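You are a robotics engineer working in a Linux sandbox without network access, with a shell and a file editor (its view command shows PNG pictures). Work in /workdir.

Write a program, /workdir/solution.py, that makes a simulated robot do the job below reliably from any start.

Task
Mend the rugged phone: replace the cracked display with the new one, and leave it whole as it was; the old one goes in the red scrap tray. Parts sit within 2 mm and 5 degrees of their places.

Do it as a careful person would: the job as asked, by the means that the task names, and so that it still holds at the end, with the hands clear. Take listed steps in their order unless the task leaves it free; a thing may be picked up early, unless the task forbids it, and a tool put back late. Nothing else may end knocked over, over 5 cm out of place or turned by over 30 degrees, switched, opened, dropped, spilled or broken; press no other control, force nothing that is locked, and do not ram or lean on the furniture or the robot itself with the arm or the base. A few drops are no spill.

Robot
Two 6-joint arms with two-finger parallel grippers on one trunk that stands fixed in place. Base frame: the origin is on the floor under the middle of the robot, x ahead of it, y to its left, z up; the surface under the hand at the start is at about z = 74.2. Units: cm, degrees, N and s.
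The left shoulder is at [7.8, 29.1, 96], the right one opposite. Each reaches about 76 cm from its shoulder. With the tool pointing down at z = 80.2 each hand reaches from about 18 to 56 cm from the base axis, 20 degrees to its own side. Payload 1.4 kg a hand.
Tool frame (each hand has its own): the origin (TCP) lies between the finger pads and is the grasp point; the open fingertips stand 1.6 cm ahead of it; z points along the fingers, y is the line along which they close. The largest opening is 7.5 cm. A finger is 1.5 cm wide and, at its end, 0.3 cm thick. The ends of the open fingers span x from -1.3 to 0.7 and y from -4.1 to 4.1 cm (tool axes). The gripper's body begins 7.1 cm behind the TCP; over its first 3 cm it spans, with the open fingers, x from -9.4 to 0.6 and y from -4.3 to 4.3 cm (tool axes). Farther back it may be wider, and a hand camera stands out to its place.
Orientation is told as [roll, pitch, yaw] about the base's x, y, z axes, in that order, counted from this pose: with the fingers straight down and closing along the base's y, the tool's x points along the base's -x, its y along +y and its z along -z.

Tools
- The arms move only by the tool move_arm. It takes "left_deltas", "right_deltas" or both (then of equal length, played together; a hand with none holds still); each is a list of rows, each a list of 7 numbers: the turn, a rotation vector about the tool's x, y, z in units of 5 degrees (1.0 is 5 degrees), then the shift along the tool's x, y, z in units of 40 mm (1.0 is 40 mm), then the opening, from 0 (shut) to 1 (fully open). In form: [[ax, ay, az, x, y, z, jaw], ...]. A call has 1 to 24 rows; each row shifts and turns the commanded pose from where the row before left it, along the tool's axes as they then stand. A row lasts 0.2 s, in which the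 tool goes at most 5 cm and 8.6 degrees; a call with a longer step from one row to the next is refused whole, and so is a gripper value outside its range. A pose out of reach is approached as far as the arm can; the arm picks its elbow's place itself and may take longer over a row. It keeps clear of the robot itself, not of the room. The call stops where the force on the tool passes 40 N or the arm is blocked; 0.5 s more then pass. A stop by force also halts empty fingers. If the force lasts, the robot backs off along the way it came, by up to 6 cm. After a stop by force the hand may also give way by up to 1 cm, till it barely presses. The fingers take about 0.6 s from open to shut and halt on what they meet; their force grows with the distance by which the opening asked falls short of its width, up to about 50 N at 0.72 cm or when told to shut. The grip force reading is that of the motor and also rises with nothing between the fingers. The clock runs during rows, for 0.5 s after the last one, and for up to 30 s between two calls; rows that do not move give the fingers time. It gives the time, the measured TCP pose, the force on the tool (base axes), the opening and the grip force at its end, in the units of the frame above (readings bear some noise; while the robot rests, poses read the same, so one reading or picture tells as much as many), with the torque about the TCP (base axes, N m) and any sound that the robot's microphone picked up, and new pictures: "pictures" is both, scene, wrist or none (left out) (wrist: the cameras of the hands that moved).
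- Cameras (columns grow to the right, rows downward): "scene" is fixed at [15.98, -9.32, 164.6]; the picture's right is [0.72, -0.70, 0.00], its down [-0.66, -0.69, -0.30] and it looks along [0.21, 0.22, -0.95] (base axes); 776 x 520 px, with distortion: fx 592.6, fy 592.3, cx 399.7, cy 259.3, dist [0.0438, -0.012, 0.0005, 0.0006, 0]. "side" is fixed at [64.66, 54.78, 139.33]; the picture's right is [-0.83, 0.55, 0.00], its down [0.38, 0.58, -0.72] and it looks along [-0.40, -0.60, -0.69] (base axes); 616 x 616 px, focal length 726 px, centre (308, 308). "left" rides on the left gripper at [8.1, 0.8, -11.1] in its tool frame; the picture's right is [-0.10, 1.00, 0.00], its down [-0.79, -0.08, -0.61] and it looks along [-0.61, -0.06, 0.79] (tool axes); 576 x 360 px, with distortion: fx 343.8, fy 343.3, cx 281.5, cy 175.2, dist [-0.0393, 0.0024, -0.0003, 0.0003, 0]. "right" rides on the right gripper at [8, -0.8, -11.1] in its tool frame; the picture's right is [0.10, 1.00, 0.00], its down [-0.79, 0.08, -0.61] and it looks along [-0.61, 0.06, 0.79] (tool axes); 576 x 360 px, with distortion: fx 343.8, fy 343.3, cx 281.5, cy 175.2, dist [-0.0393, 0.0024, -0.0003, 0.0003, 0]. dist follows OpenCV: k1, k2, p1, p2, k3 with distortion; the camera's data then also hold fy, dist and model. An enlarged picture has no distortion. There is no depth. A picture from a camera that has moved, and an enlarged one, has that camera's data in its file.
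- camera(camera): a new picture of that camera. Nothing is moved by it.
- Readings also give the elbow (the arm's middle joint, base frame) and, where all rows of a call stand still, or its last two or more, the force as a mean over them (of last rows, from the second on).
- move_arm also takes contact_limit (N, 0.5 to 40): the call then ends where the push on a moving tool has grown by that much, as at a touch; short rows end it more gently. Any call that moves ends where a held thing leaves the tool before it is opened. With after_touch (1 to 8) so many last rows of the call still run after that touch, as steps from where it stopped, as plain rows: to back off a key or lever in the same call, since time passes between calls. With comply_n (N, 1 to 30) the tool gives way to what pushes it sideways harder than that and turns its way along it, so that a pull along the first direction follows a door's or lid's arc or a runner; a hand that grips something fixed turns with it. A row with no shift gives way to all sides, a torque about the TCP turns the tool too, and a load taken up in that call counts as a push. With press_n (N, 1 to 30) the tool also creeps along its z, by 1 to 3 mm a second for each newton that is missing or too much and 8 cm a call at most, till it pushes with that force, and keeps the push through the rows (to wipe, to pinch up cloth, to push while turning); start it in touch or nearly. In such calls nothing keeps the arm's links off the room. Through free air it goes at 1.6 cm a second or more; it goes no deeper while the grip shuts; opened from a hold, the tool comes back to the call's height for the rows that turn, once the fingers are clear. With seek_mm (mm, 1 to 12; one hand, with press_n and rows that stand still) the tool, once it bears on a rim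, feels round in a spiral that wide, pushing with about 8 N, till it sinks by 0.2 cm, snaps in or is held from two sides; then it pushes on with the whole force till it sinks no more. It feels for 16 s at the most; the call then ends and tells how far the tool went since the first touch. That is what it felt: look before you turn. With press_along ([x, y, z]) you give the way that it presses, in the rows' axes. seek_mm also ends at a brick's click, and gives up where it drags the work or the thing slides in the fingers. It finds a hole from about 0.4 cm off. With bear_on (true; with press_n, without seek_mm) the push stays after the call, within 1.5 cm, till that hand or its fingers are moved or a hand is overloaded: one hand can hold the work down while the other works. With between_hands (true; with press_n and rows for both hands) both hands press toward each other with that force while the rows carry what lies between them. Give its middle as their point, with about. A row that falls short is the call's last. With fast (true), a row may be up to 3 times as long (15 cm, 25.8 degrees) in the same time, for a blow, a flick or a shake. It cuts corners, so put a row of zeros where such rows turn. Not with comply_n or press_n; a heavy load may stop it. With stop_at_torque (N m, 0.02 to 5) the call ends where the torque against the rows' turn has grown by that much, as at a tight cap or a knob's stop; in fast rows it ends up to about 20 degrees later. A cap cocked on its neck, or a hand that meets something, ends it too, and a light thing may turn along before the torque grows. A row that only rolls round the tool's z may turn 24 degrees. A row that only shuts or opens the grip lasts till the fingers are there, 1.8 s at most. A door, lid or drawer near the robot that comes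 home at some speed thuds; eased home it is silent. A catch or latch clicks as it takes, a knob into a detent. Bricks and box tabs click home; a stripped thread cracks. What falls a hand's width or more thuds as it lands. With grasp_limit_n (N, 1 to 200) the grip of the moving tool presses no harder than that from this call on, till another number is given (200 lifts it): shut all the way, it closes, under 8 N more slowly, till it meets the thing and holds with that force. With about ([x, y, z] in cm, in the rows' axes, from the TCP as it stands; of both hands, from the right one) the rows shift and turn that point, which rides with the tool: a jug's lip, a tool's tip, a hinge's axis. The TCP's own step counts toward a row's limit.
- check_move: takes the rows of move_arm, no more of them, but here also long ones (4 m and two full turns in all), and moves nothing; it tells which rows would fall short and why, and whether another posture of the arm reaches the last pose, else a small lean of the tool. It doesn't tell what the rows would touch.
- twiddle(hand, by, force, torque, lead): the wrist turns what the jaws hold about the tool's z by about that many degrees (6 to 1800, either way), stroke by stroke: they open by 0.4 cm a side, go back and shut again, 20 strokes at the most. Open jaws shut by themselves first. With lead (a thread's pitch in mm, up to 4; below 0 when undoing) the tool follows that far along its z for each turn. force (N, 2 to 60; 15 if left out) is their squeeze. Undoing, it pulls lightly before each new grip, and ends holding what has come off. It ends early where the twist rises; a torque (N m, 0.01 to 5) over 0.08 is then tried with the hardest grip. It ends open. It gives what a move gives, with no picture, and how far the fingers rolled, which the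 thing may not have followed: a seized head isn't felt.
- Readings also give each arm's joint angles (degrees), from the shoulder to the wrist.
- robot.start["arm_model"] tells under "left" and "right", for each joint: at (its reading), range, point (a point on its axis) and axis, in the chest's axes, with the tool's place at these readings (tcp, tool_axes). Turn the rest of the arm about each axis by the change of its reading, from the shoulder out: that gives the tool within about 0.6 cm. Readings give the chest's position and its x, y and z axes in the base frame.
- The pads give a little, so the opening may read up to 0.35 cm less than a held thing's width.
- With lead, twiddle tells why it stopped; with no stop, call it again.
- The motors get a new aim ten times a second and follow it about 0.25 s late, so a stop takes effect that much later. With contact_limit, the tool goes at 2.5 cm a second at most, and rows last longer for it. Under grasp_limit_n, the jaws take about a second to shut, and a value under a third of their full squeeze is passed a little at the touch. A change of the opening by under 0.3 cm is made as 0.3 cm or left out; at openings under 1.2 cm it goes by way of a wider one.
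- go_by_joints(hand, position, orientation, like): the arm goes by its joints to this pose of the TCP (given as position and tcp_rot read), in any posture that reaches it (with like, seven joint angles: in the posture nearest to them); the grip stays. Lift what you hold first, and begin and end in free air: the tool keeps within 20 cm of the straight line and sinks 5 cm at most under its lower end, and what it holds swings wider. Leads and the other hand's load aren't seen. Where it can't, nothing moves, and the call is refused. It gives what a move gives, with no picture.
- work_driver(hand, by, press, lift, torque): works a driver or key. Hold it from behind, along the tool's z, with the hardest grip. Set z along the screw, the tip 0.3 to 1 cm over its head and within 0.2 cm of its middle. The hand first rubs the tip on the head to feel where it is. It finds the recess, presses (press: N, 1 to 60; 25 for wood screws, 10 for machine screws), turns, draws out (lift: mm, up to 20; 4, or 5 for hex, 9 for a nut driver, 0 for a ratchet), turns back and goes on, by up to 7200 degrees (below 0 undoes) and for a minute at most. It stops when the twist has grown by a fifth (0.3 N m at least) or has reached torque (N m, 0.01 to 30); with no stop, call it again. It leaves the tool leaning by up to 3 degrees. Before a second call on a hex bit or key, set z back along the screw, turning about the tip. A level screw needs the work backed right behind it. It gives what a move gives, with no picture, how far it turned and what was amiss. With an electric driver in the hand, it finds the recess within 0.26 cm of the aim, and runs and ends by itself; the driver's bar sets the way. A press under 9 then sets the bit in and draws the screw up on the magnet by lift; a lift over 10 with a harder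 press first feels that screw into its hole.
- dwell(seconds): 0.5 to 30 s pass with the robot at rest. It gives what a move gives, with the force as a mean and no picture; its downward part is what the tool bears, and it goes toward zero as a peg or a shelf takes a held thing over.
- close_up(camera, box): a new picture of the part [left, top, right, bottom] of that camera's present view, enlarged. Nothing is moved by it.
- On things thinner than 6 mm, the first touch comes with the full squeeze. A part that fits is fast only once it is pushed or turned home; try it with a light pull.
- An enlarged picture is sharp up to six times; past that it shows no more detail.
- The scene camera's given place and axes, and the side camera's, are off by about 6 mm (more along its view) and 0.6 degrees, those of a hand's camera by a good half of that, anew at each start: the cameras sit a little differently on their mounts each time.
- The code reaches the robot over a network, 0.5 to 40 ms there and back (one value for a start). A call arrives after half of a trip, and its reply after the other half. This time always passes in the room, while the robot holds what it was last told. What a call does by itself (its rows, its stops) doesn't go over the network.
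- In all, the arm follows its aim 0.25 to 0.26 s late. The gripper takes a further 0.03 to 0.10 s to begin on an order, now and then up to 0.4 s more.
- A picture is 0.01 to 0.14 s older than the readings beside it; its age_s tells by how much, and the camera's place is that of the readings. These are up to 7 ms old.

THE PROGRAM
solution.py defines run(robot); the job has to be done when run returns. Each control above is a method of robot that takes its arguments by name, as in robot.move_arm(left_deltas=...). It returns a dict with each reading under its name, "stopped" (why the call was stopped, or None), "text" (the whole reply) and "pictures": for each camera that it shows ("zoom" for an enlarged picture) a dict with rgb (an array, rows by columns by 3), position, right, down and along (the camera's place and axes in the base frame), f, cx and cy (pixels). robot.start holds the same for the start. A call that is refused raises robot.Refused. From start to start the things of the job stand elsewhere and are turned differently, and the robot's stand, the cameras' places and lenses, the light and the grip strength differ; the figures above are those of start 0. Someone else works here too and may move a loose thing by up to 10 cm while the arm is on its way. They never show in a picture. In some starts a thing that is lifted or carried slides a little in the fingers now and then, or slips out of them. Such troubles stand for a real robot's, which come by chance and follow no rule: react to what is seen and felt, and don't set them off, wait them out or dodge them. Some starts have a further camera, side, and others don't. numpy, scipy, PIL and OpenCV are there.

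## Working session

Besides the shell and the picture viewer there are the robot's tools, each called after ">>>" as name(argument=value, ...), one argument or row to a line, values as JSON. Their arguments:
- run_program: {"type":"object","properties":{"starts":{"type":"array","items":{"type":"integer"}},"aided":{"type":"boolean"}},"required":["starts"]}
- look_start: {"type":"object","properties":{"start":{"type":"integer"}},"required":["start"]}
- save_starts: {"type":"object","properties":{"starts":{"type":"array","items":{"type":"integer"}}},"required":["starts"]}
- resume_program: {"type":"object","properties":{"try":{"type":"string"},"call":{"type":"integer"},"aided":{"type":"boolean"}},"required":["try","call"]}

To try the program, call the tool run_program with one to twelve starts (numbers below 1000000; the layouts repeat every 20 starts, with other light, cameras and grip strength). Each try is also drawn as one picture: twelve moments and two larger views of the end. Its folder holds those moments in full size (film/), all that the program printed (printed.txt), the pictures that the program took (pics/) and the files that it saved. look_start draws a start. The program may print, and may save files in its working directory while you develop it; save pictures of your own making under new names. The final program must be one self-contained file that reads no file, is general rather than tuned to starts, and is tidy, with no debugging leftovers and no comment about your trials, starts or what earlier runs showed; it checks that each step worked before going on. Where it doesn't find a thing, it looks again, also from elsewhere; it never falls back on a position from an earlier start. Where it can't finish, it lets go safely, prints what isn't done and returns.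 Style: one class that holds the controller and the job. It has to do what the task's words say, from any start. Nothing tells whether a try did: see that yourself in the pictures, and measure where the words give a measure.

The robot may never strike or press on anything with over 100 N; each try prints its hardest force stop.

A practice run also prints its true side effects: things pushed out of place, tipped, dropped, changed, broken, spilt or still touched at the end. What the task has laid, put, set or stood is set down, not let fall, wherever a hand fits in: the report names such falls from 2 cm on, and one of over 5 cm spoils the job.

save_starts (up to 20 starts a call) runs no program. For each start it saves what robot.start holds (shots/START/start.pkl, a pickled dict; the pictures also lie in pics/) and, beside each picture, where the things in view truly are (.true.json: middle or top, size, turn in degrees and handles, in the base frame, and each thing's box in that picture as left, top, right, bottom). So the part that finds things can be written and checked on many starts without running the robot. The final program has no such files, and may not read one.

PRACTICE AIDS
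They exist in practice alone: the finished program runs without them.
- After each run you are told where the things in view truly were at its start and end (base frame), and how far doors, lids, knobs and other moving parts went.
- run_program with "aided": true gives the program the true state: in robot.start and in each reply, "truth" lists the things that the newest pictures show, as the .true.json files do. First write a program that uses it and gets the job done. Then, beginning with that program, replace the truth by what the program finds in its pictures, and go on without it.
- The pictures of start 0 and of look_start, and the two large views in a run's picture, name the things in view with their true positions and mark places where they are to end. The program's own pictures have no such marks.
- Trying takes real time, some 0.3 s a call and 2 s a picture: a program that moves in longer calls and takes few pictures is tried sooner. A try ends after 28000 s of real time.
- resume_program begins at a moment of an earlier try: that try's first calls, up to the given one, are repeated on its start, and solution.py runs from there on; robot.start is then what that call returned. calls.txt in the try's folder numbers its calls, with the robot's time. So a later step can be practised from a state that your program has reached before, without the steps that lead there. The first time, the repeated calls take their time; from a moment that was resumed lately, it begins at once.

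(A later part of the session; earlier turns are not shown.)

View /tmp/a.png

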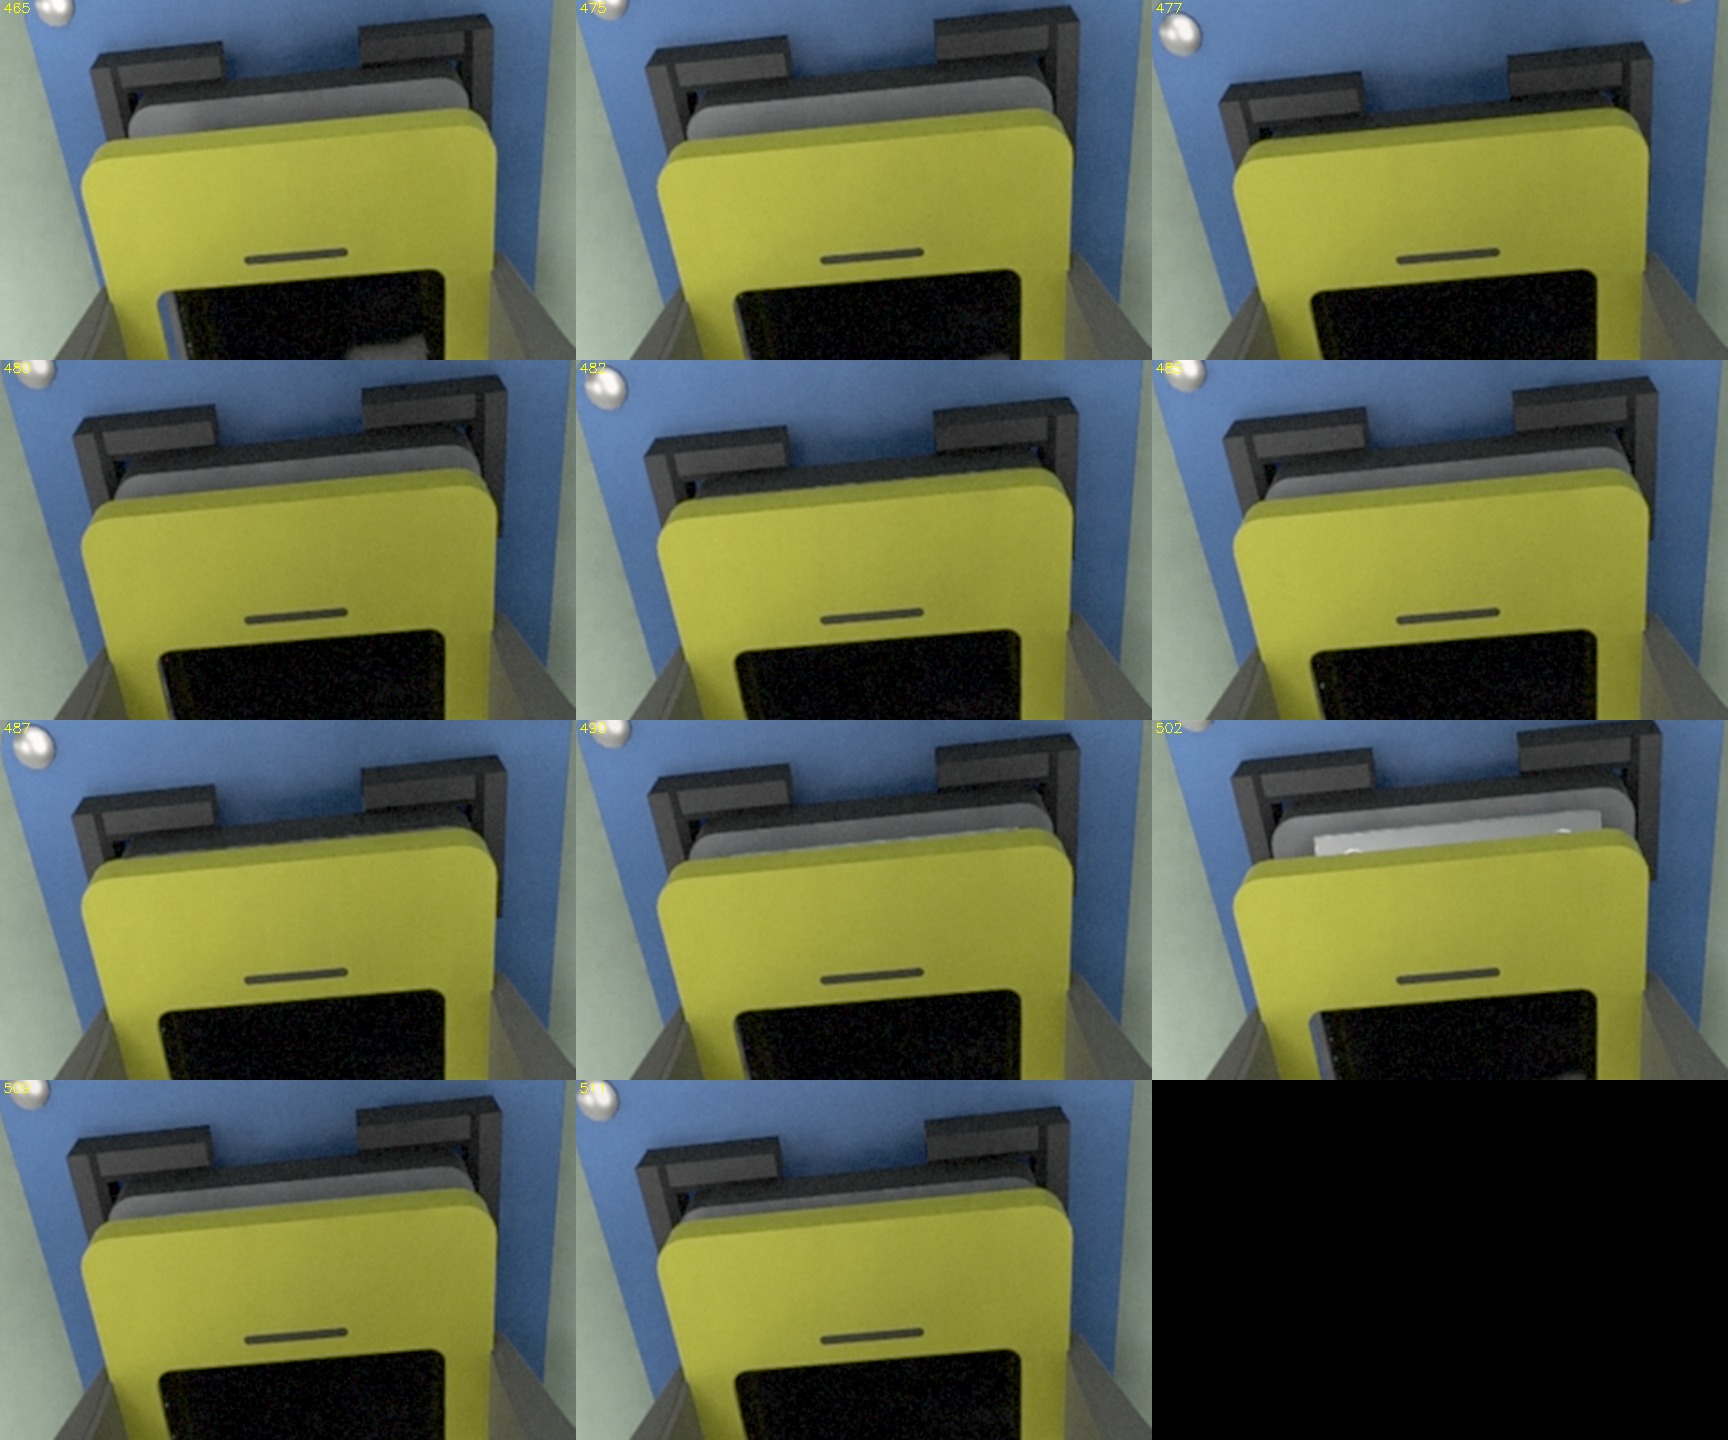

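```bash
cd /workdir; ls; ls dev; wc -l dev/p1.py dev/p2.py; cat dev/p1.py
```

```text
__pycache__
dev
pics
runs
shots
solution.py
start0
ba.py
base.py
calt.py
ctl0.py
depth.py
dv.py
e11.py
e12.py
e13.py
e14.py
e15.py
e16.py
e17.py
e18.py
e19.py
e20.py
e21.py
e22.py
e23.py
e24.py
e25.py
e26.py
e27.py
e28.py
e29.py
e30.py
e31.py
e32.py
e33.py
e34.py
e35.py
e40.py
e41.py
e42.py
e43.py
e44.py
ed.py
fing.py
fr.py
free.py
geo1.py
geo2.py
hand.py
harness.py
kfit.py
lag.py
lag2.py
mk.sh
mont.py
mv.py
p1.py
p1_041.py
p1_047.py
p1_049.py
p1_052.py
p1_055.py
p1_058.py
p2.py
p2_041.py
p2_047.py
p2_049.py
p2_052.py
p2_055.py
p2_058.py
p2_old.py
pegs.py
plot.py
r.py
res.py
resid.py
search.py
search2.py
t1.py
tab.py
tcal.py
top.py
vis0.py
x1.py
x2.py
  619 dev/p1.py
 1142 dev/p2.py
 1761 total
"""Replace the cracked display of a rugged phone.

The left hand takes the phone apart and builds it up again. The right hand holds the phone down
while the snap fits are pulled off, and lays the old display in the scrap tray. Every grasp and
every fit is steered by matching the parts' edges in the hand camera's pictures.
Units are cm, degrees and N. A pose is a 4 x 4 matrix.
"""
import itertools

import cv2
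import numpy as np
from scipy.ndimage import maximum_filter1d
from scipy.optimize import differential_evolution, linprog
from scipy.spatial import ConvexHull
from scipy.spatial.transform import Rotation


# ---------------------------------------------------------------- geometry

DOWN = np.diag([-1., 1., -1.])      # the tool's axes with the fingers straight down


def pose(place=(0, 0, 0), axes=None):
    T = np.eye(4)
    T[:3, 3] = place
    if axes is not None:
        T[:3, :3] = axes
    return T


def turn(x=0., y=0., z=0.):
    return Rotation.from_euler('xyz', [x, y, z], degrees=True).as_matrix()


def rise(height):
    return pose([0, 0, height])


def inv(T):
    return pose(-T[:3, :3].T @ T[:3, 3], T[:3, :3].T)


def apply(T, points):
    return np.asarray(points) @ T[:3, :3].T + T[:3, 3]


def twist(v):
    return pose(v[:3], Rotation.from_rotvec(v[3:], degrees=True).as_matrix())


def gap(A, B):
    """The shift and the rotation vector that lead from pose B to pose A."""
    turned = Rotation.from_matrix(A[:3, :3] @ B[:3, :3].T).as_rotvec(degrees=True)
    return np.r_[A[:3, 3] - B[:3, 3], turned]


def stepped(T, v):
    return pose(T[:3, 3] + v[:3], twist(v)[:3, :3] @ T[:3, :3])


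def between(A, B, step, angle):
    """Evenly spaced poses from just after A up to B."""
    v = gap(B, A)
    count = max(1, int(np.ceil(max(np.linalg.norm(v[:3]) / step, np.linalg.norm(v[3:]) / angle))))
    return [stepped(A, v * (i + 1) / count) for i in range(count)]


def heading(T):
    return np.degrees(np.arctan2(-T[0, 1], T[1, 1]))


def flat(x, y, z, yaw):
    return pose([x, y, z], turn(z=yaw))


def corners(x, y, z):
    return np.array(list(itertools.product(x, y, z)), float)


def sphere(count):
    """Directions spread evenly over a sphere, and the six along the axes."""
    z, angle = np.linspace(-1, 1, count), np.arange(count) * np.pi * (3 - 5 ** .5)
    return np.r_[np.c_[np.sqrt(1 - z ** 2) * np.cos(angle), np.sqrt(1 - z ** 2) * np.sin(angle), z], np.eye(3), -np.eye(3)]


DIRECTIONS = sphere(1500).astype(np.float32)


def extents(T, pieces):
    """Where each convex piece begins and ends along each of the directions."""
    along = [apply(T, piece).astype(np.float32) @ DIRECTIONS.T for piece in pieces]
    return np.array([(a.min(0), a.max(0)) for a in along])


def clearance(these, those):
    """The narrowest gap between two sets of pieces, given by their extents."""
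    return (those[:, None, 0] - these[None, :, 1]).max(2).min()


# ---------------------------------------------------------------- the arms

JOINTS = [0, 1, 3, 4, 5, 6]                         # the six joints among the seven readings
STIFFNESS = np.array([80., 80, 80, 10, 10, 10])     # N m per radian
BACKLASH = np.array([.1, 0, 0, .07, .09, .12])      # degrees by which a link trails its motor
FRICTION = [[.46, 1.3, .85, .66, .66, .6],          # degrees by which a joint trails, going up
            [.46, 1.9, 1.1, .68, .72, .62]]         # and going down


def arm_model(start, hand):
    model = start['arm_model'][hand]
    chest = pose(start['chest position'], np.array(start['chest axes']).T)
    axis = np.array(model['axis'])[JOINTS] @ chest[:3, :3].T
    tool = pose(model['tcp'], Rotation.from_matrix(np.array(model['tool_axes']).T).as_matrix())
    return dict(at=np.array(model['at'])[JOINTS], range=np.array(model['range'])[JOINTS],
                point=apply(chest, np.array(model['point'])[JOINTS]),
                axis=axis / np.linalg.norm(axis, axis=1)[:, None], tool=chest @ tool)


def chain(arm, q):
    """The tool's pose, and a point on each joint's axis and its direction."""
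    turns = Rotation.from_rotvec(arm['axis'] * (q - arm['at'])[:, None], degrees=True).as_matrix()
    T, points, axes = np.eye(4), [], []
    for point, axis, R in zip(arm['point'], arm['axis'], turns):
        points.append(apply(T, point))
        axes.append(T[:3, :3] @ axis)
        T = T @ pose(point - R @ point, R)
    return T @ arm['tool'], np.array(points), np.array(axes)


def forward(arm, q):
    return chain(arm, q)[0]


def jacobian(arm, q):
    T, points, axes = chain(arm, q)
    return np.vstack([np.radians(np.cross(axes, T[:3, 3] - points)).T, axes.T])


def inverse(arm, T, q):
    """Joint angles near q that give the pose T, or None."""
    q = np.array(q, float)
    for _ in range(25):
        error = gap(T, forward(arm, q))
        if np.abs(error).max() < 1e-3:
            return q
        J = jacobian(arm, q)
        step = np.linalg.solve(J.T @ J + 1e-5 * np.eye(6), J.T @ error)
        q += step * min(1, 25 / np.abs(step).max())
        q[2] = max(q[2], 15)
    return None


def posture(arm, T):
    """The elbow-up joint angles that give the pose T, or None if a joint would be near its end."""
    wrist = apply(T, [-4.4, 0, -16.6]) - arm['point'][0]
    swing = -np.degrees(np.arctan2(wrist[1], wrist[0]))
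    q = inverse(arm, T, [swing, 40, 85, 45, 90, 0])
    if q is None:
        return None
    q[5] = (q[5] + 180) % 360 - 180
    inside = (q > arm['range'][:, 0] + 5) & (q < arm['range'][:, 1] - 5)
    return q if inside.all() and q[2] > 35 else None


def pushing(arm, q, force):
    """The commanded pose that makes the soft joints, standing at q, push with this force."""
    torque = np.degrees(jacobian(arm, q)[:3].T @ force) / 100
    return forward(arm, q + np.degrees(torque / STIFFNESS))


# ---------------------------------------------------------------- what the things look like

# Colour, and how much darker and brighter than that it may appear next to its neighbours.
MATERIALS = dict(
    mat=((118, 138, 120), .7, 1.05), blue=((38, 61, 102), .65, 1.2), yellow=((148, 151, 44), .55, 1.1),
    orange=((203, 97, 28), .4, 1.1), grey=((88, 90, 88), .55, 1.4), black=((22, 22, 22), .5, 1.5),
    glass=((16, 16, 16), .4, 14), metal=((130, 132, 130), .45, 1.8), deck=((95, 96, 94), .8, 1.3),
    cell=((52, 52, 52), .8, 1.15), board=((30, 88, 48), .7, 1.2), red=((150, 52, 48), .5, 1.3),
    finger=((42, 42, 42), .6, 1.2), shade=((118, 138, 120), .35, 1.2))
NAMES = list(MATERIALS)
MAT, SHADE, METAL, BLACK, GLASS, FINGER = map(NAMES.index, ('mat', 'shade', 'metal', 'black', 'glass', 'finger'))


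def tones(rgb):
    """Brightness, red against green and yellow against blue, on a log scale."""
    r, g, b = np.moveaxis(np.log(np.asarray(rgb, np.float32) + 14), -1, 0)
    return np.stack([(r + g + b) / 5, r - g, (r + g) / 2 - b], -1)


TONE = tones([colour for colour, _, _ in MATERIALS.values()])
BRIGHTNESS = tones([[np.multiply(colour, k) for k in span] for colour, *span in MATERIALS.values()])[..., 0]


def block(material, x, y, z, radius=0., edges=True, step=.22):
    """An upright block with rounded corners: its bounding planes and points along its edges."""
    middle = np.array([np.mean(x), np.mean(y), np.mean(z)])
    core = np.array([np.ptp(x), np.ptp(y), np.ptp(z)]) / 2 - [radius, radius, 0]
    around = np.arange(16) * np.pi / 8
    normals = np.r_[np.c_[np.cos(around), np.sin(around), 0 * around], [[0, 0, 1], [0, 0, -1]]]
    offsets = normals @ middle + np.abs(normals) @ core + radius * (normals[:, 2] == 0)
    points, tangents = [], []
    for k in range(4 if edges else 0):
        out = turn(z=90 * k)[:, 0].round()
        along = np.array([-out[1], out[0], 0])
        depth, half = abs(out @ core), abs(along @ core)
        count = int(2 * half / step)
        rim = [(out * (depth + radius) + along * half * (2 * (i + .5) / count - 1), out) for i in range(count)]
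        count = int(np.ceil(2.4 * radius / step))
        for angle in (np.arange(count) + .5) / max(count, 1) * np.pi / 2:
            normal = out * np.cos(angle) + along * np.sin(angle)
            rim.append((out * depth + along * half + normal * radius, normal))
        for (point, normal), level in itertools.product(rim, (core[2], -core[2])[:1 + (core[2] > .03)]):
            points.append(middle + point + [0, 0, level])
            tangents.append([-normal[1], normal[0], 0])
    return dict(material=NAMES.index(material), normals=normals, offsets=offsets, corners=corners(x, y, z),
                points=np.reshape(points, (-1, 3)), tangents=np.reshape(tangents, (-1, 3)))


def lump(material, points):
    """A convex body that hides what lies behind it."""
    planes = np.resize(np.unique(ConvexHull(points).equations.round(5), axis=0), (18, 4))
    return dict(material=NAMES.index(material), normals=planes[:, :3], offsets=-planes[:, 3], corners=points,
                points=np.zeros((0, 3)), tangents=np.zeros((0, 3)))


def span(half):
    return -half, half


def fixture_shape():
    shape = [block('blue', span(9.18), span(4.535), (0, .83), .79),
             block('black', span(5.2), span(1.9), (.83, 1.4), edges=False),
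             lump('yellow', [[x, y, z] for x, y in ((7.5, -1.1), (7.5, 1.1), (8.9, 0)) for z in (.7, .85)])]
    for a, b in itertools.product((1, -1), repeat=2):
        shape += [block('black', (a * 5.75, a * 7.73), (b * 2.955, b * 3.38), (.83, 1.81)),
                  block('black', (a * 7.29, a * 7.73), (b * 1.18, b * 3.38), (.83, 1.81)),
                  block('metal', (a * 8.29, a * 8.89), (b * 3.645, b * 4.245), (.88, .92), .3, step=.15)]
    return shape


def body_shape():
    shape = [block('black', span(7.2), span(2.845), (1.39, 2.42), .5),
             block('deck', span(7.2), span(2.845), (2.42, 2.43), .5),
             block('cell', (-4.5, 1.38), span(2.), (2.43, 2.44), .3),
             block('board', (2.08, 4.59), span(2.), (2.43, 2.44), .2),
             block('orange', (5.21, 5.62), span(1.72), (2.43, 2.44))]
    for a in (1, -1):
        shape += [block('black', (a * 5.69, a * 6.555), span(2.4), (2.43, 2.55)),
                  block('black', span(4.98), (a * 2.52, a * 2.665), (2.43, 2.56))]
        shape += [block('metal', (a * 5.85, a * 6.15), (b * 1.45, b * 1.75), (2.55, 2.86), .15, edges=False)
                  for b in (1, -1)]
    return shape


def display_shape(dark=0):
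    """Its polished sides may mirror something dark, up to so far from its middle."""
    shape = [block('metal', span(5.19), span(2.475), (0, .45), .3, edges=False),
             block('glass', span(5.19), span(2.48), (.45, .47), .3),
             block('orange', (5, 5.65), span(1.72), (0, .08)),
             block('metal', (-5.65, -5), span(1.72), (0, .08))]
    return shape + [block('glass', span(dark), span(2.48), (0, .45), .1, edges=dark > 5)] * bool(dark)


def bracket_shape(mirrored, holes):
    """Its polished sides mirror what lies beside it."""
    shape = [block('metal', span(.517), span(2.185), (0 if mirrored == 'metal' else .37, .39), step=.15),
             block('metal', span(.515), span(2.18), (0, .37), edges=False),
             block(mirrored, span(.517), span(1.72 if mirrored == 'orange' else 2.185), (0, .37), edges=False)]
    return shape + [block(holes, span(.205), (b * 1.385, b * 1.795), (.39, .4), .205, step=.12) for b in (1, -1)]


def bezel_shape():
    shape = []
    for a in (1, -1):
        shape += [block('yellow', span(6.7), (a * 2.29, a * 3.005), (.66, .68)),
                  block('yellow', span(6.7), (a * 2.72, a * 3.005), (0, .66)),
                  block('yellow', (a * 4.98, a * 6.7), span(2.5), (.66, .68)),
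                  block('yellow', (a * 6.2, a * 7.2), span(3.005), (0, .68), .5),
                  block('black', (a * 5.36, a * 5.52), span(.8), (.68, .7), edges=False)]
    return shape


def bumper_shape(material, end):
    return [block(material, span(.835), span(3.275), (.98, 1.33), .18),
            block(material, (end * .6, end * .86), span(3.065), (0, .98))] + [
        block(material, (-end * .85, end * .86), (b * 3.065, b * 3.305), (0, .98)) for b in (1, -1)]


def tray_shape():
    shape = [block('red', span(8.), span(5.5), (0, .4), .9)]
    for a in (1, -1):
        shape += [block('red', span(7.4), (a * 5.2, a * 5.5), (.4, 2.4)),
                  block('red', (a * 7.7, a * 8.), span(4.9), (.4, 2.4))]
    return shape


def rest_shape():
    return [block('black', span(3.4), span(2.), (0, 1.1), edges=False)]


def hand_pieces(hand, opening, margin=0.):
    """The corners of the convex pieces of a hand: fingers from the tips up, body, wrist and camera."""
    levels = [(1.6 + margin, -.45, .3), (.2, -1.75, .65), (-2, -3.7, 1.6), (-5.2, -6.2, 2.6), (-6.2, -9.4, 3.5),
              (-7.3, -9.4, 3.5)]
    pieces = [np.array([[x, side * y, z] for z, back, thick in pair for x in (back - margin, .65 + margin)
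                        for y in (opening / 2 - margin, opening / 2 + thick + margin)])
              for pair in zip(levels, levels[1:]) for side in (1, -1)]
    side = 1 if hand == 'left' else -1
    camera = pose([8.1, .8 * side, -11.1], turn(y=-37.6))
    return pieces + [corners((-9.4 - margin, .65 + margin), span(4.3 + margin), (-10.1, -7.1 + margin)),
                     corners((-7.4, -1.4), span(3), (-22, -10)),
                     apply(camera, corners(span(1.3), span(1.3), (-2.6, -.4)))]


def hand_shape(hand, opening, margin):
    return [lump('finger', piece) for piece in hand_pieces(hand, opening, margin)]


def finger_outline(opening):
    """Points along the fingers' outline as the hand camera sees it, and their tangents."""
    lines = [((-1.711, .006, .2), (-.504, .016, 1.618), 8), ((-.504, .016, 1.618), (.6, .016, 1.608), 8),
             ((.62, .14, 1.6), (.62, .22, 1.6), 4), ((.65, .271, 1.55), (.65, .55, 0), 12)]
    points, tangents = [], []
    for side, (a, b, count) in itertools.product((1, -1), lines):
        a, b = (np.add(end, [0, opening / 2, 0]) * [1, side, 1] for end in (a, b))
        points += list(np.linspace(a + .12 * (b - a), b - .12 * (b - a), count))
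        tangents += [(a - b) * side] * count
    return np.array(points), np.array(tangents)


# ---------------------------------------------------------------- matching edges in a picture
< truncated lines 422-432 >
...           pose=pose(picture['position'], axes))


def pixels(view, points):
    return points[..., :2] / np.maximum(points[..., 2:], 1e-3) * view['f'] + view['centre']


def read_at(image, uv):
    uv = uv.astype(np.float32)
    return cv2.remap(image, uv[..., 0], uv[..., 1], cv2.INTER_LINEAR, borderMode=cv2.BORDER_REPLICATE)


def placed(scene, name):
    """The pose of a node of a scene in the frame of the scene's root."""
    return placed(scene, scene[name]['on']) @ scene[name]['pose'] if name in scene else np.eye(4)


def cast(view, scene, uv):
    """The depth and the material of what each pixel shows; the mat where it shows nothing else."""
    depth, material = np.full(len(uv), 1e3), np.zeros(len(uv), int)
    for name in [name for name, node in scene.items() if node.get('shape')]:
        T = placed(scene, name)
        outline = pixels(view, apply(T, np.concatenate([solid['corners'] for solid in scene[name]['shape']])))
        near = np.flatnonzero(((uv > outline.min(0)) & (uv < outline.max(0))).all(1))
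        rays = np.c_[(uv[near] - view['centre']) / view['f'], np.ones(len(near))].astype(np.float32)
        for solid in scene[name]['shape'] if len(near) else ():
            normals = solid['normals'] @ T[:3, :3].T
            slope = normals.astype(np.float32) @ rays.T + 1e-9
            reach = (solid['offsets'] + normals @ T[:3, 3]).astype(np.float32)[:, None] / slope
            enter, leave = np.where(slope < 0, reach, -1e3).max(0), np.where(slope > 0, reach, 1e3).min(0)
            hit = (0 < enter) & (enter < leave) & (enter < depth[near] - 1e-3)
            depth[near[hit]], material[near[hit]] = enter[hit], solid['material']
    return depth, material


def project_edges(view, T, points, tangents):
    uv = pixels(view, apply(T, points))
    along = pixels(view, apply(T, points + .01 * tangents)) - uv
    along /= np.linalg.norm(along, axis=1)[:, None] + 1e-9
    return dict(points=points, at=apply(T, points), uv=uv, normal=np.c_[-along[:, 1], along[:, 0]],
                lengthwise=np.abs(tangents[:, 0]) > np.abs(tangents[:, 1]))


def chosen(samples, keep):
    return {key: value[keep] for key, value in samples.items()}


def visible_edges(view, scene, names, beyond=-5):
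    """The points on these things' edges that show as a border between two materials,
    in the picture or so many pixels beyond it."""
    found = []
    for name in names:
        points, tangents = (np.concatenate([solid[key] for solid in scene[name]['shape']])
                            for key in ('points', 'tangents'))
        found.append(dict(project_edges(view, placed(scene, name), points, tangents),
                          name=np.full(len(points), name)))
    S = {key: np.concatenate([part[key] for part in found]) for key in found[0]}
    S = chosen(S, (S['at'][:, 2] > 1) & (S['uv'] > -beyond).all(1) & (S['uv'] < view['size'] + beyond).all(1))
    beside = S['uv'] + np.array([-3.5, -1, 1, 3.5])[:, None, None] * S['normal']
    depth, material = (a.reshape(4, -1) for a in cast(view, scene, beside.reshape(-1, 2)))
    S['a'], S['b'] = material[1], material[2]
    behind = (depth - S['at'][:, 2]) / (.08 + 4 * S['at'][:, 2] / view['f'])
    in_front = (np.abs(behind[1:3]) < 1).any(0) & (behind > -3).all(0)
    border = (material[0] == S['a']) & (S['a'] != S['b']) & (S['b'] == material[3])
    dark = np.isin(material, (BLACK, GLASS)).all(0)
    return chosen(S, in_front & border & ~dark & (material != FINGER).all(0))


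def by_tint(S):
    """The samples between metal and mat, which differ in tint but not reliably in brightness."""
    return ((np.minimum(S['a'], S['b']) == MAT) & (np.maximum(S['a'], S['b']) == METAL))[:, None, None]


def likeness(S, change):
    """How much each change of tone looks like the border between its sample's two materials."""
    a, b = S['a'][:, None], S['b'][:, None]
    change = np.where(by_tint(S), change * [0, 2, 1], change)
    expected = np.broadcast_to(TONE[b] - TONE[a], change.shape).copy()
    size = np.clip(np.linalg.norm(expected, axis=-1), .25, .6)
    expected[..., 0] = np.clip(change[..., 0], BRIGHTNESS[b, 0] - BRIGHTNESS[a, 1], BRIGHTNESS[b, 1] - BRIGHTNESS[a, 0])
    along = (change * expected).sum(-1) / (np.linalg.norm(expected, axis=-1) + 1e-3)
    cosine = along / (np.linalg.norm(change, axis=-1) + .01)
    return np.sqrt(np.clip(along / size, 0, 1.3)) * np.clip(cosine, 0, 1) ** 3


def find_edges(view, S, reach):
    """Search across each sample for its border; gives where it is and how good it looks."""
    if not len(S['uv']):
        return S['uv'], np.zeros(0)
    steps = np.arange(-reach - 4, reach + 4.01, .5)
    line = S['uv'][:, None] + steps[:, None] * S['normal'][:, None]
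    profile = sum(read_at(view['rgb'], line + k * S['normal'][:, None, ::-1] * [1, -1]) for k in (-1.5, 0, 1.5)) / 3
    tone = tones(profile)
    score = likeness(S, tone[:, 12:-4] - tone[:, 4:-12])
    best = (score * (1 - .35 * (steps[8:-8] / reach) ** 2)).argmax(1)
    rows = np.arange(len(best))
    quality = score[rows, best]
    profile = np.where(by_tint(S), 100 * tone * [0, 1, 0], profile)
    for _ in range(2):
        window = profile[rows[:, None], best[:, None] + np.arange(2, 15)]
        before, after = window[:, :2].mean(1, keepdims=True), window[:, -2:].mean(1, keepdims=True)
        share = ((window - before) * (after - before)).sum(2) / (((after - before) ** 2).sum(2) + 1e-3)
        offset = steps[best + 8] + (.5 - np.clip(share[:, 1:-1], -.2, 1.2)).sum(1) / 2
        best = np.clip(np.round((offset + reach) * 2).astype(int), 0, score.shape[1] - 1)
    return S['uv'] + offset[:, None] * S['normal'], quality


def find_shifts(view, S, axes, reach, scale=3):
    """The few shifts along the first two of these axes, up to reach, under which the samples match best.
    Lengthwise and crosswise edges count alike, however many there are of each."""
    if not len(S['uv']):
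        return []
    small = cv2.resize(view['rgb'], None, fx=1 / scale, fy=1 / scale, interpolation=cv2.INTER_AREA)
    small = cv2.GaussianBlur(tones(small), (0, 0), .7)
    step = max(scale * np.median(S['at'][:, 2]) / view['f'], reach / 30)
    grid = np.arange(-(reach // step), reach // step + 1) * step
    shifts = np.stack(np.meshgrid(grid, grid), -1).reshape(-1, 2) @ axes[:, :2].T
    groups = [np.flatnonzero(S['lengthwise'] == kind) for kind in (False, True)]
    S = chosen(S, np.concatenate([rows[::len(rows) // 80 + 1] for rows in groups]))
    uv = pixels(view, S['at'][:, None] + shifts)
    sides = [read_at(small, (uv + k * S['normal'][:, None] + .5) / scale - .5) for k in (-4, 4)]
    inside = ((uv > 0) & (uv < view['size'])).all(-1)
    score = np.where(inside, likeness(S, sides[1] - sides[0]), .2).mean(0)
    distance = np.linalg.norm(shifts, axis=1)
    score *= 1 - .15 * (distance / reach) ** 2
    best = []
    for _ in range(3):
        best.append(shifts[score.argmax()])
        score[np.linalg.norm(shifts - best[-1], axis=1) < 4 * step] = 0
    return best


def adjust(view, scene, priors, S, seen, quality, tolerance):
    """Move the scene's free nodes so that the samples fall on the borders seen; gives the misses."""
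    def carried_by(name, node):
        return name == node or name in scene and carried_by(scene[name]['on'], node)

    groups = {name: S['name'] == name for name in set(S['name'])}
    for _ in range(5):
        points = np.zeros_like(S['points'])
        for name, rows in groups.items():
            points[rows] = apply(placed(scene, name), S['points'][rows])
        miss = ((pixels(view, points) - seen) * S['normal']).sum(1)
        depth = points[:, 2:]
        slope = np.c_[S['normal'], -(S['normal'] * points[:, :2] / depth).sum(1)] * view['f'] / depth
        columns, drift = [], []
        for node, (start, spread) in priors.items():
            T = placed(scene, node)
            rows = np.isin(S['name'], [name for name in groups if carried_by(name, node)])
            lever = np.radians(np.cross(points - T[:3, 3], slope))
            columns.append(np.c_[slope @ T[:3, :3], lever @ T[:3, :3]] * rows[:, None])
            drift.append(gap(inv(start) @ scene[node]['pose'], np.eye(4)))
        J = np.hstack(columns)
        firmness = 1 / np.concatenate([spread for _, spread in priors.values()]) ** 2
        weight = (quality > .4) * quality / (1 + (miss / tolerance) ** 2) ** 2 / (1.5 * tolerance) ** 2
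        step = -np.linalg.solve(J.T @ (J * weight[:, None]) + np.diag(firmness),
                                J.T @ (weight * miss) + firmness * np.concatenate(drift))
        for node, v in zip(priors, step.reshape(-1, 6)):
            scene[node]['pose'] = scene[node]['pose'] @ twist(v)
    return miss


def track(view, scene, names, spreads, search=0):
    """Fit the nodes named in spreads, each within its six spreads, to the edges of the named things, which
    may be as far off as search. Gives the share of the edges that match, lengthwise and crosswise alike."""
    def restore(poses):
        for node in priors:
            scene[node]['pose'] = poses[node]

    def fit(start, shift, reaches):
        restore(start)
        if shift is not None:
            S = visible_edges(view, scene, names, 40 * search)
            adjust(view, scene, priors, S, pixels(view, S['at'] + shift), np.ones(len(S['uv'])), 8.)
        for reach in reaches:
            S = visible_edges(view, scene, names)
            seen, quality = find_edges(view, S, reach)
            miss = adjust(view, scene, priors, S, seen, quality, max(1., reach / 3))
        good = (quality > .4) & (np.abs(miss) < 1.3)
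        overall = good.sum() / max(len(good), 30)
        shares = [(good[kind].sum() + 6 * overall) / (kind.sum() + 6) for kind in (S['lengthwise'], ~S['lengthwise'])]
        return np.mean(shares), {node: scene[node]['pose'] for node in priors}

    def shifts(poses, reach):
        restore(poses)
        S = visible_edges(view, scene, names, 40 * search)
        planes = [np.eye(3)] * (reach > 2) + [placed(scene, names[0])[:3, :3]]
        return [(poses, shift, (12, 7, 4, 3)) for axes in planes for shift in find_shifts(view, S, axes, reach)]

    def beginnings():
        if search:
            yield from shifts(first, search)
        else:
            yield from ((first, None, reaches) for reaches in ((6, 4, 3), (12, 7, 4, 3)))
        yield from shifts(best[1], max(search, .6))

    priors = {node: (scene[node]['pose'], np.array(spread, float)) for node, spread in spreads.items()}
    first = {node: scene[node]['pose'] for node in priors}
    best = (0, first)
    for beginning in beginnings():
        best = max(best, fit(*beginning), key=lambda result: result[0])
        if best[0] > .88:
            break
    restore(best[1])
    return best[0]


# ---------------------------------------------------------------- the bench from above

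BENCH = 74.2                # the height of the mat
CELL = .2
GRID = np.stack(np.meshgrid(np.arange(12, 68, CELL), np.arange(-44, 56, CELL), indexing='ij'), -1)


def grown(mask, by):
    return cv2.dilate(mask.astype(np.uint8), np.ones((2 * round(by / CELL) + 1,) * 2)) > 0


def overhead(view, scene, height):
    """The tones of a picture on a level plane of the bench, relative to the mat's, and the materials
    that the scene would show there. What is out of the picture counts as hidden by a finger."""
    uv = pixels(view, apply(placed(scene, 'bench'), np.dstack([GRID, np.full(GRID.shape[:2], height)])))
    inside = ((uv > 3) & (uv < view['size'] - 4)).all(-1)
    known = np.full(inside.shape, FINGER)
    known[inside] = cast(view, scene, uv[inside])[1]
    known[grown(known == FINGER, .6)] = FINGER
    rgb = read_at(cv2.GaussianBlur(view['rgb'], (0, 0), .8), uv)
    tint = tones(rgb)[..., 1:]
    greenish = (known == MAT) & (np.linalg.norm(tint - TONE[MAT, 1:], axis=-1) < .2) & (rgb[..., 1] > 50)
    if greenish.sum() < 1000:
        return tones(rgb), np.full(inside.shape, FINGER)
    mat = greenish & (tint[..., 0] <= np.percentile(tint[greenish, 0], 20))
    for _ in range(3):
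        mat = greenish & (np.linalg.norm(tint - np.median(tint[mat], axis=0), axis=-1) < .07)
    return tones(rgb * np.array(MATERIALS['mat'][0]) / np.median(rgb[mat], axis=0)), known


def resemblance(tone, material):
    """How much each tone looks like a material, from 0 to 1."""
    tint = TONE[material, 1:]
    off_tint = np.linalg.norm(tone[..., 1:] - tint, axis=-1) / (.07 + .3 * max(0, np.linalg.norm(tint) - .2))
    off_light = (tone[..., 0] - np.clip(tone[..., 0], *BRIGHTNESS[material])) / .2
    return np.exp(-(off_tint ** 2 + off_light ** 2) / 2)


def from_above(things, radius):
    """The materials that these things show from above, ringed by mat; -1 elsewhere."""
    steps = np.arange(-round(radius / CELL), round(radius / CELL) + 1)
    uv = np.stack(np.meshgrid(steps, -steps, indexing='ij'), -1).reshape(-1, 2)
    scene = dict(things, bench=dict(on='camera', pose=pose([0, 0, 200], np.diag([1., -1, -1]))))
    depth, material = (a.reshape(len(steps), -1) for a in cast(dict(f=200 / CELL, centre=0), scene, uv))
    away = cv2.distanceTransform((depth >= 1e3).astype(np.uint8), cv2.DIST_L2, 3) * CELL
    return np.where((away == 0) | (away > .5) & (away < 1.5), material, -1).astype(np.float32)


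def best_places(template, tone, known):
    """The few places and headings, best first, at which the bench looks like the template
    rather than like what is known to be there, and like what is known all around."""
    expected = np.max([grown(known == m, .2) * resemblance(tone, {MAT: SHADE, GLASS: BLACK}.get(m, m))
                       for m in np.unique(known)], axis=0)
    materials = [m for m in np.unique(template).astype(int) if m >= 0 and (template == m).sum() > 20]
    looks = {m: expected if m == MAT else resemblance(tone, m) * (1 - .8 * expected) for m in materials}
    looks = {m: np.where(known == FINGER, .3, look).astype(np.float32) for m, look in looks.items()}
    weight = {m: np.sqrt((template == m).sum()) for m in materials if m != MAT}
    middle, yaws, scores = (len(template) - 1) / 2, np.arange(-90, 90, 7.5), []
    for yaw in yaws:
        turned = cv2.warpAffine(template, cv2.getRotationMatrix2D((middle, middle), yaw, 1), template.shape,
                                flags=cv2.INTER_NEAREST, borderValue=-1)
        mean = {m: cv2.filter2D(looks[m], -1, (turned == m) / np.float32((turned == m).sum()),
                                borderType=cv2.BORDER_CONSTANT) for m in materials}
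        scores.append(mean[MAT] ** 2 * sum(mean[m] * weight[m] for m in weight) / sum(weight.values()))
    best, score = np.argmax(scores, 0), np.max(scores, 0)
    found = []
    while score.max() > .12 and len(found) < 4:
        cell = np.unravel_index(score.argmax(), score.shape)
        found.append((*GRID[cell], yaws[best[cell]]))
        score[np.linalg.norm(GRID - GRID[cell], axis=-1) < 1 + middle * CELL / 4] = 0
    return found
```

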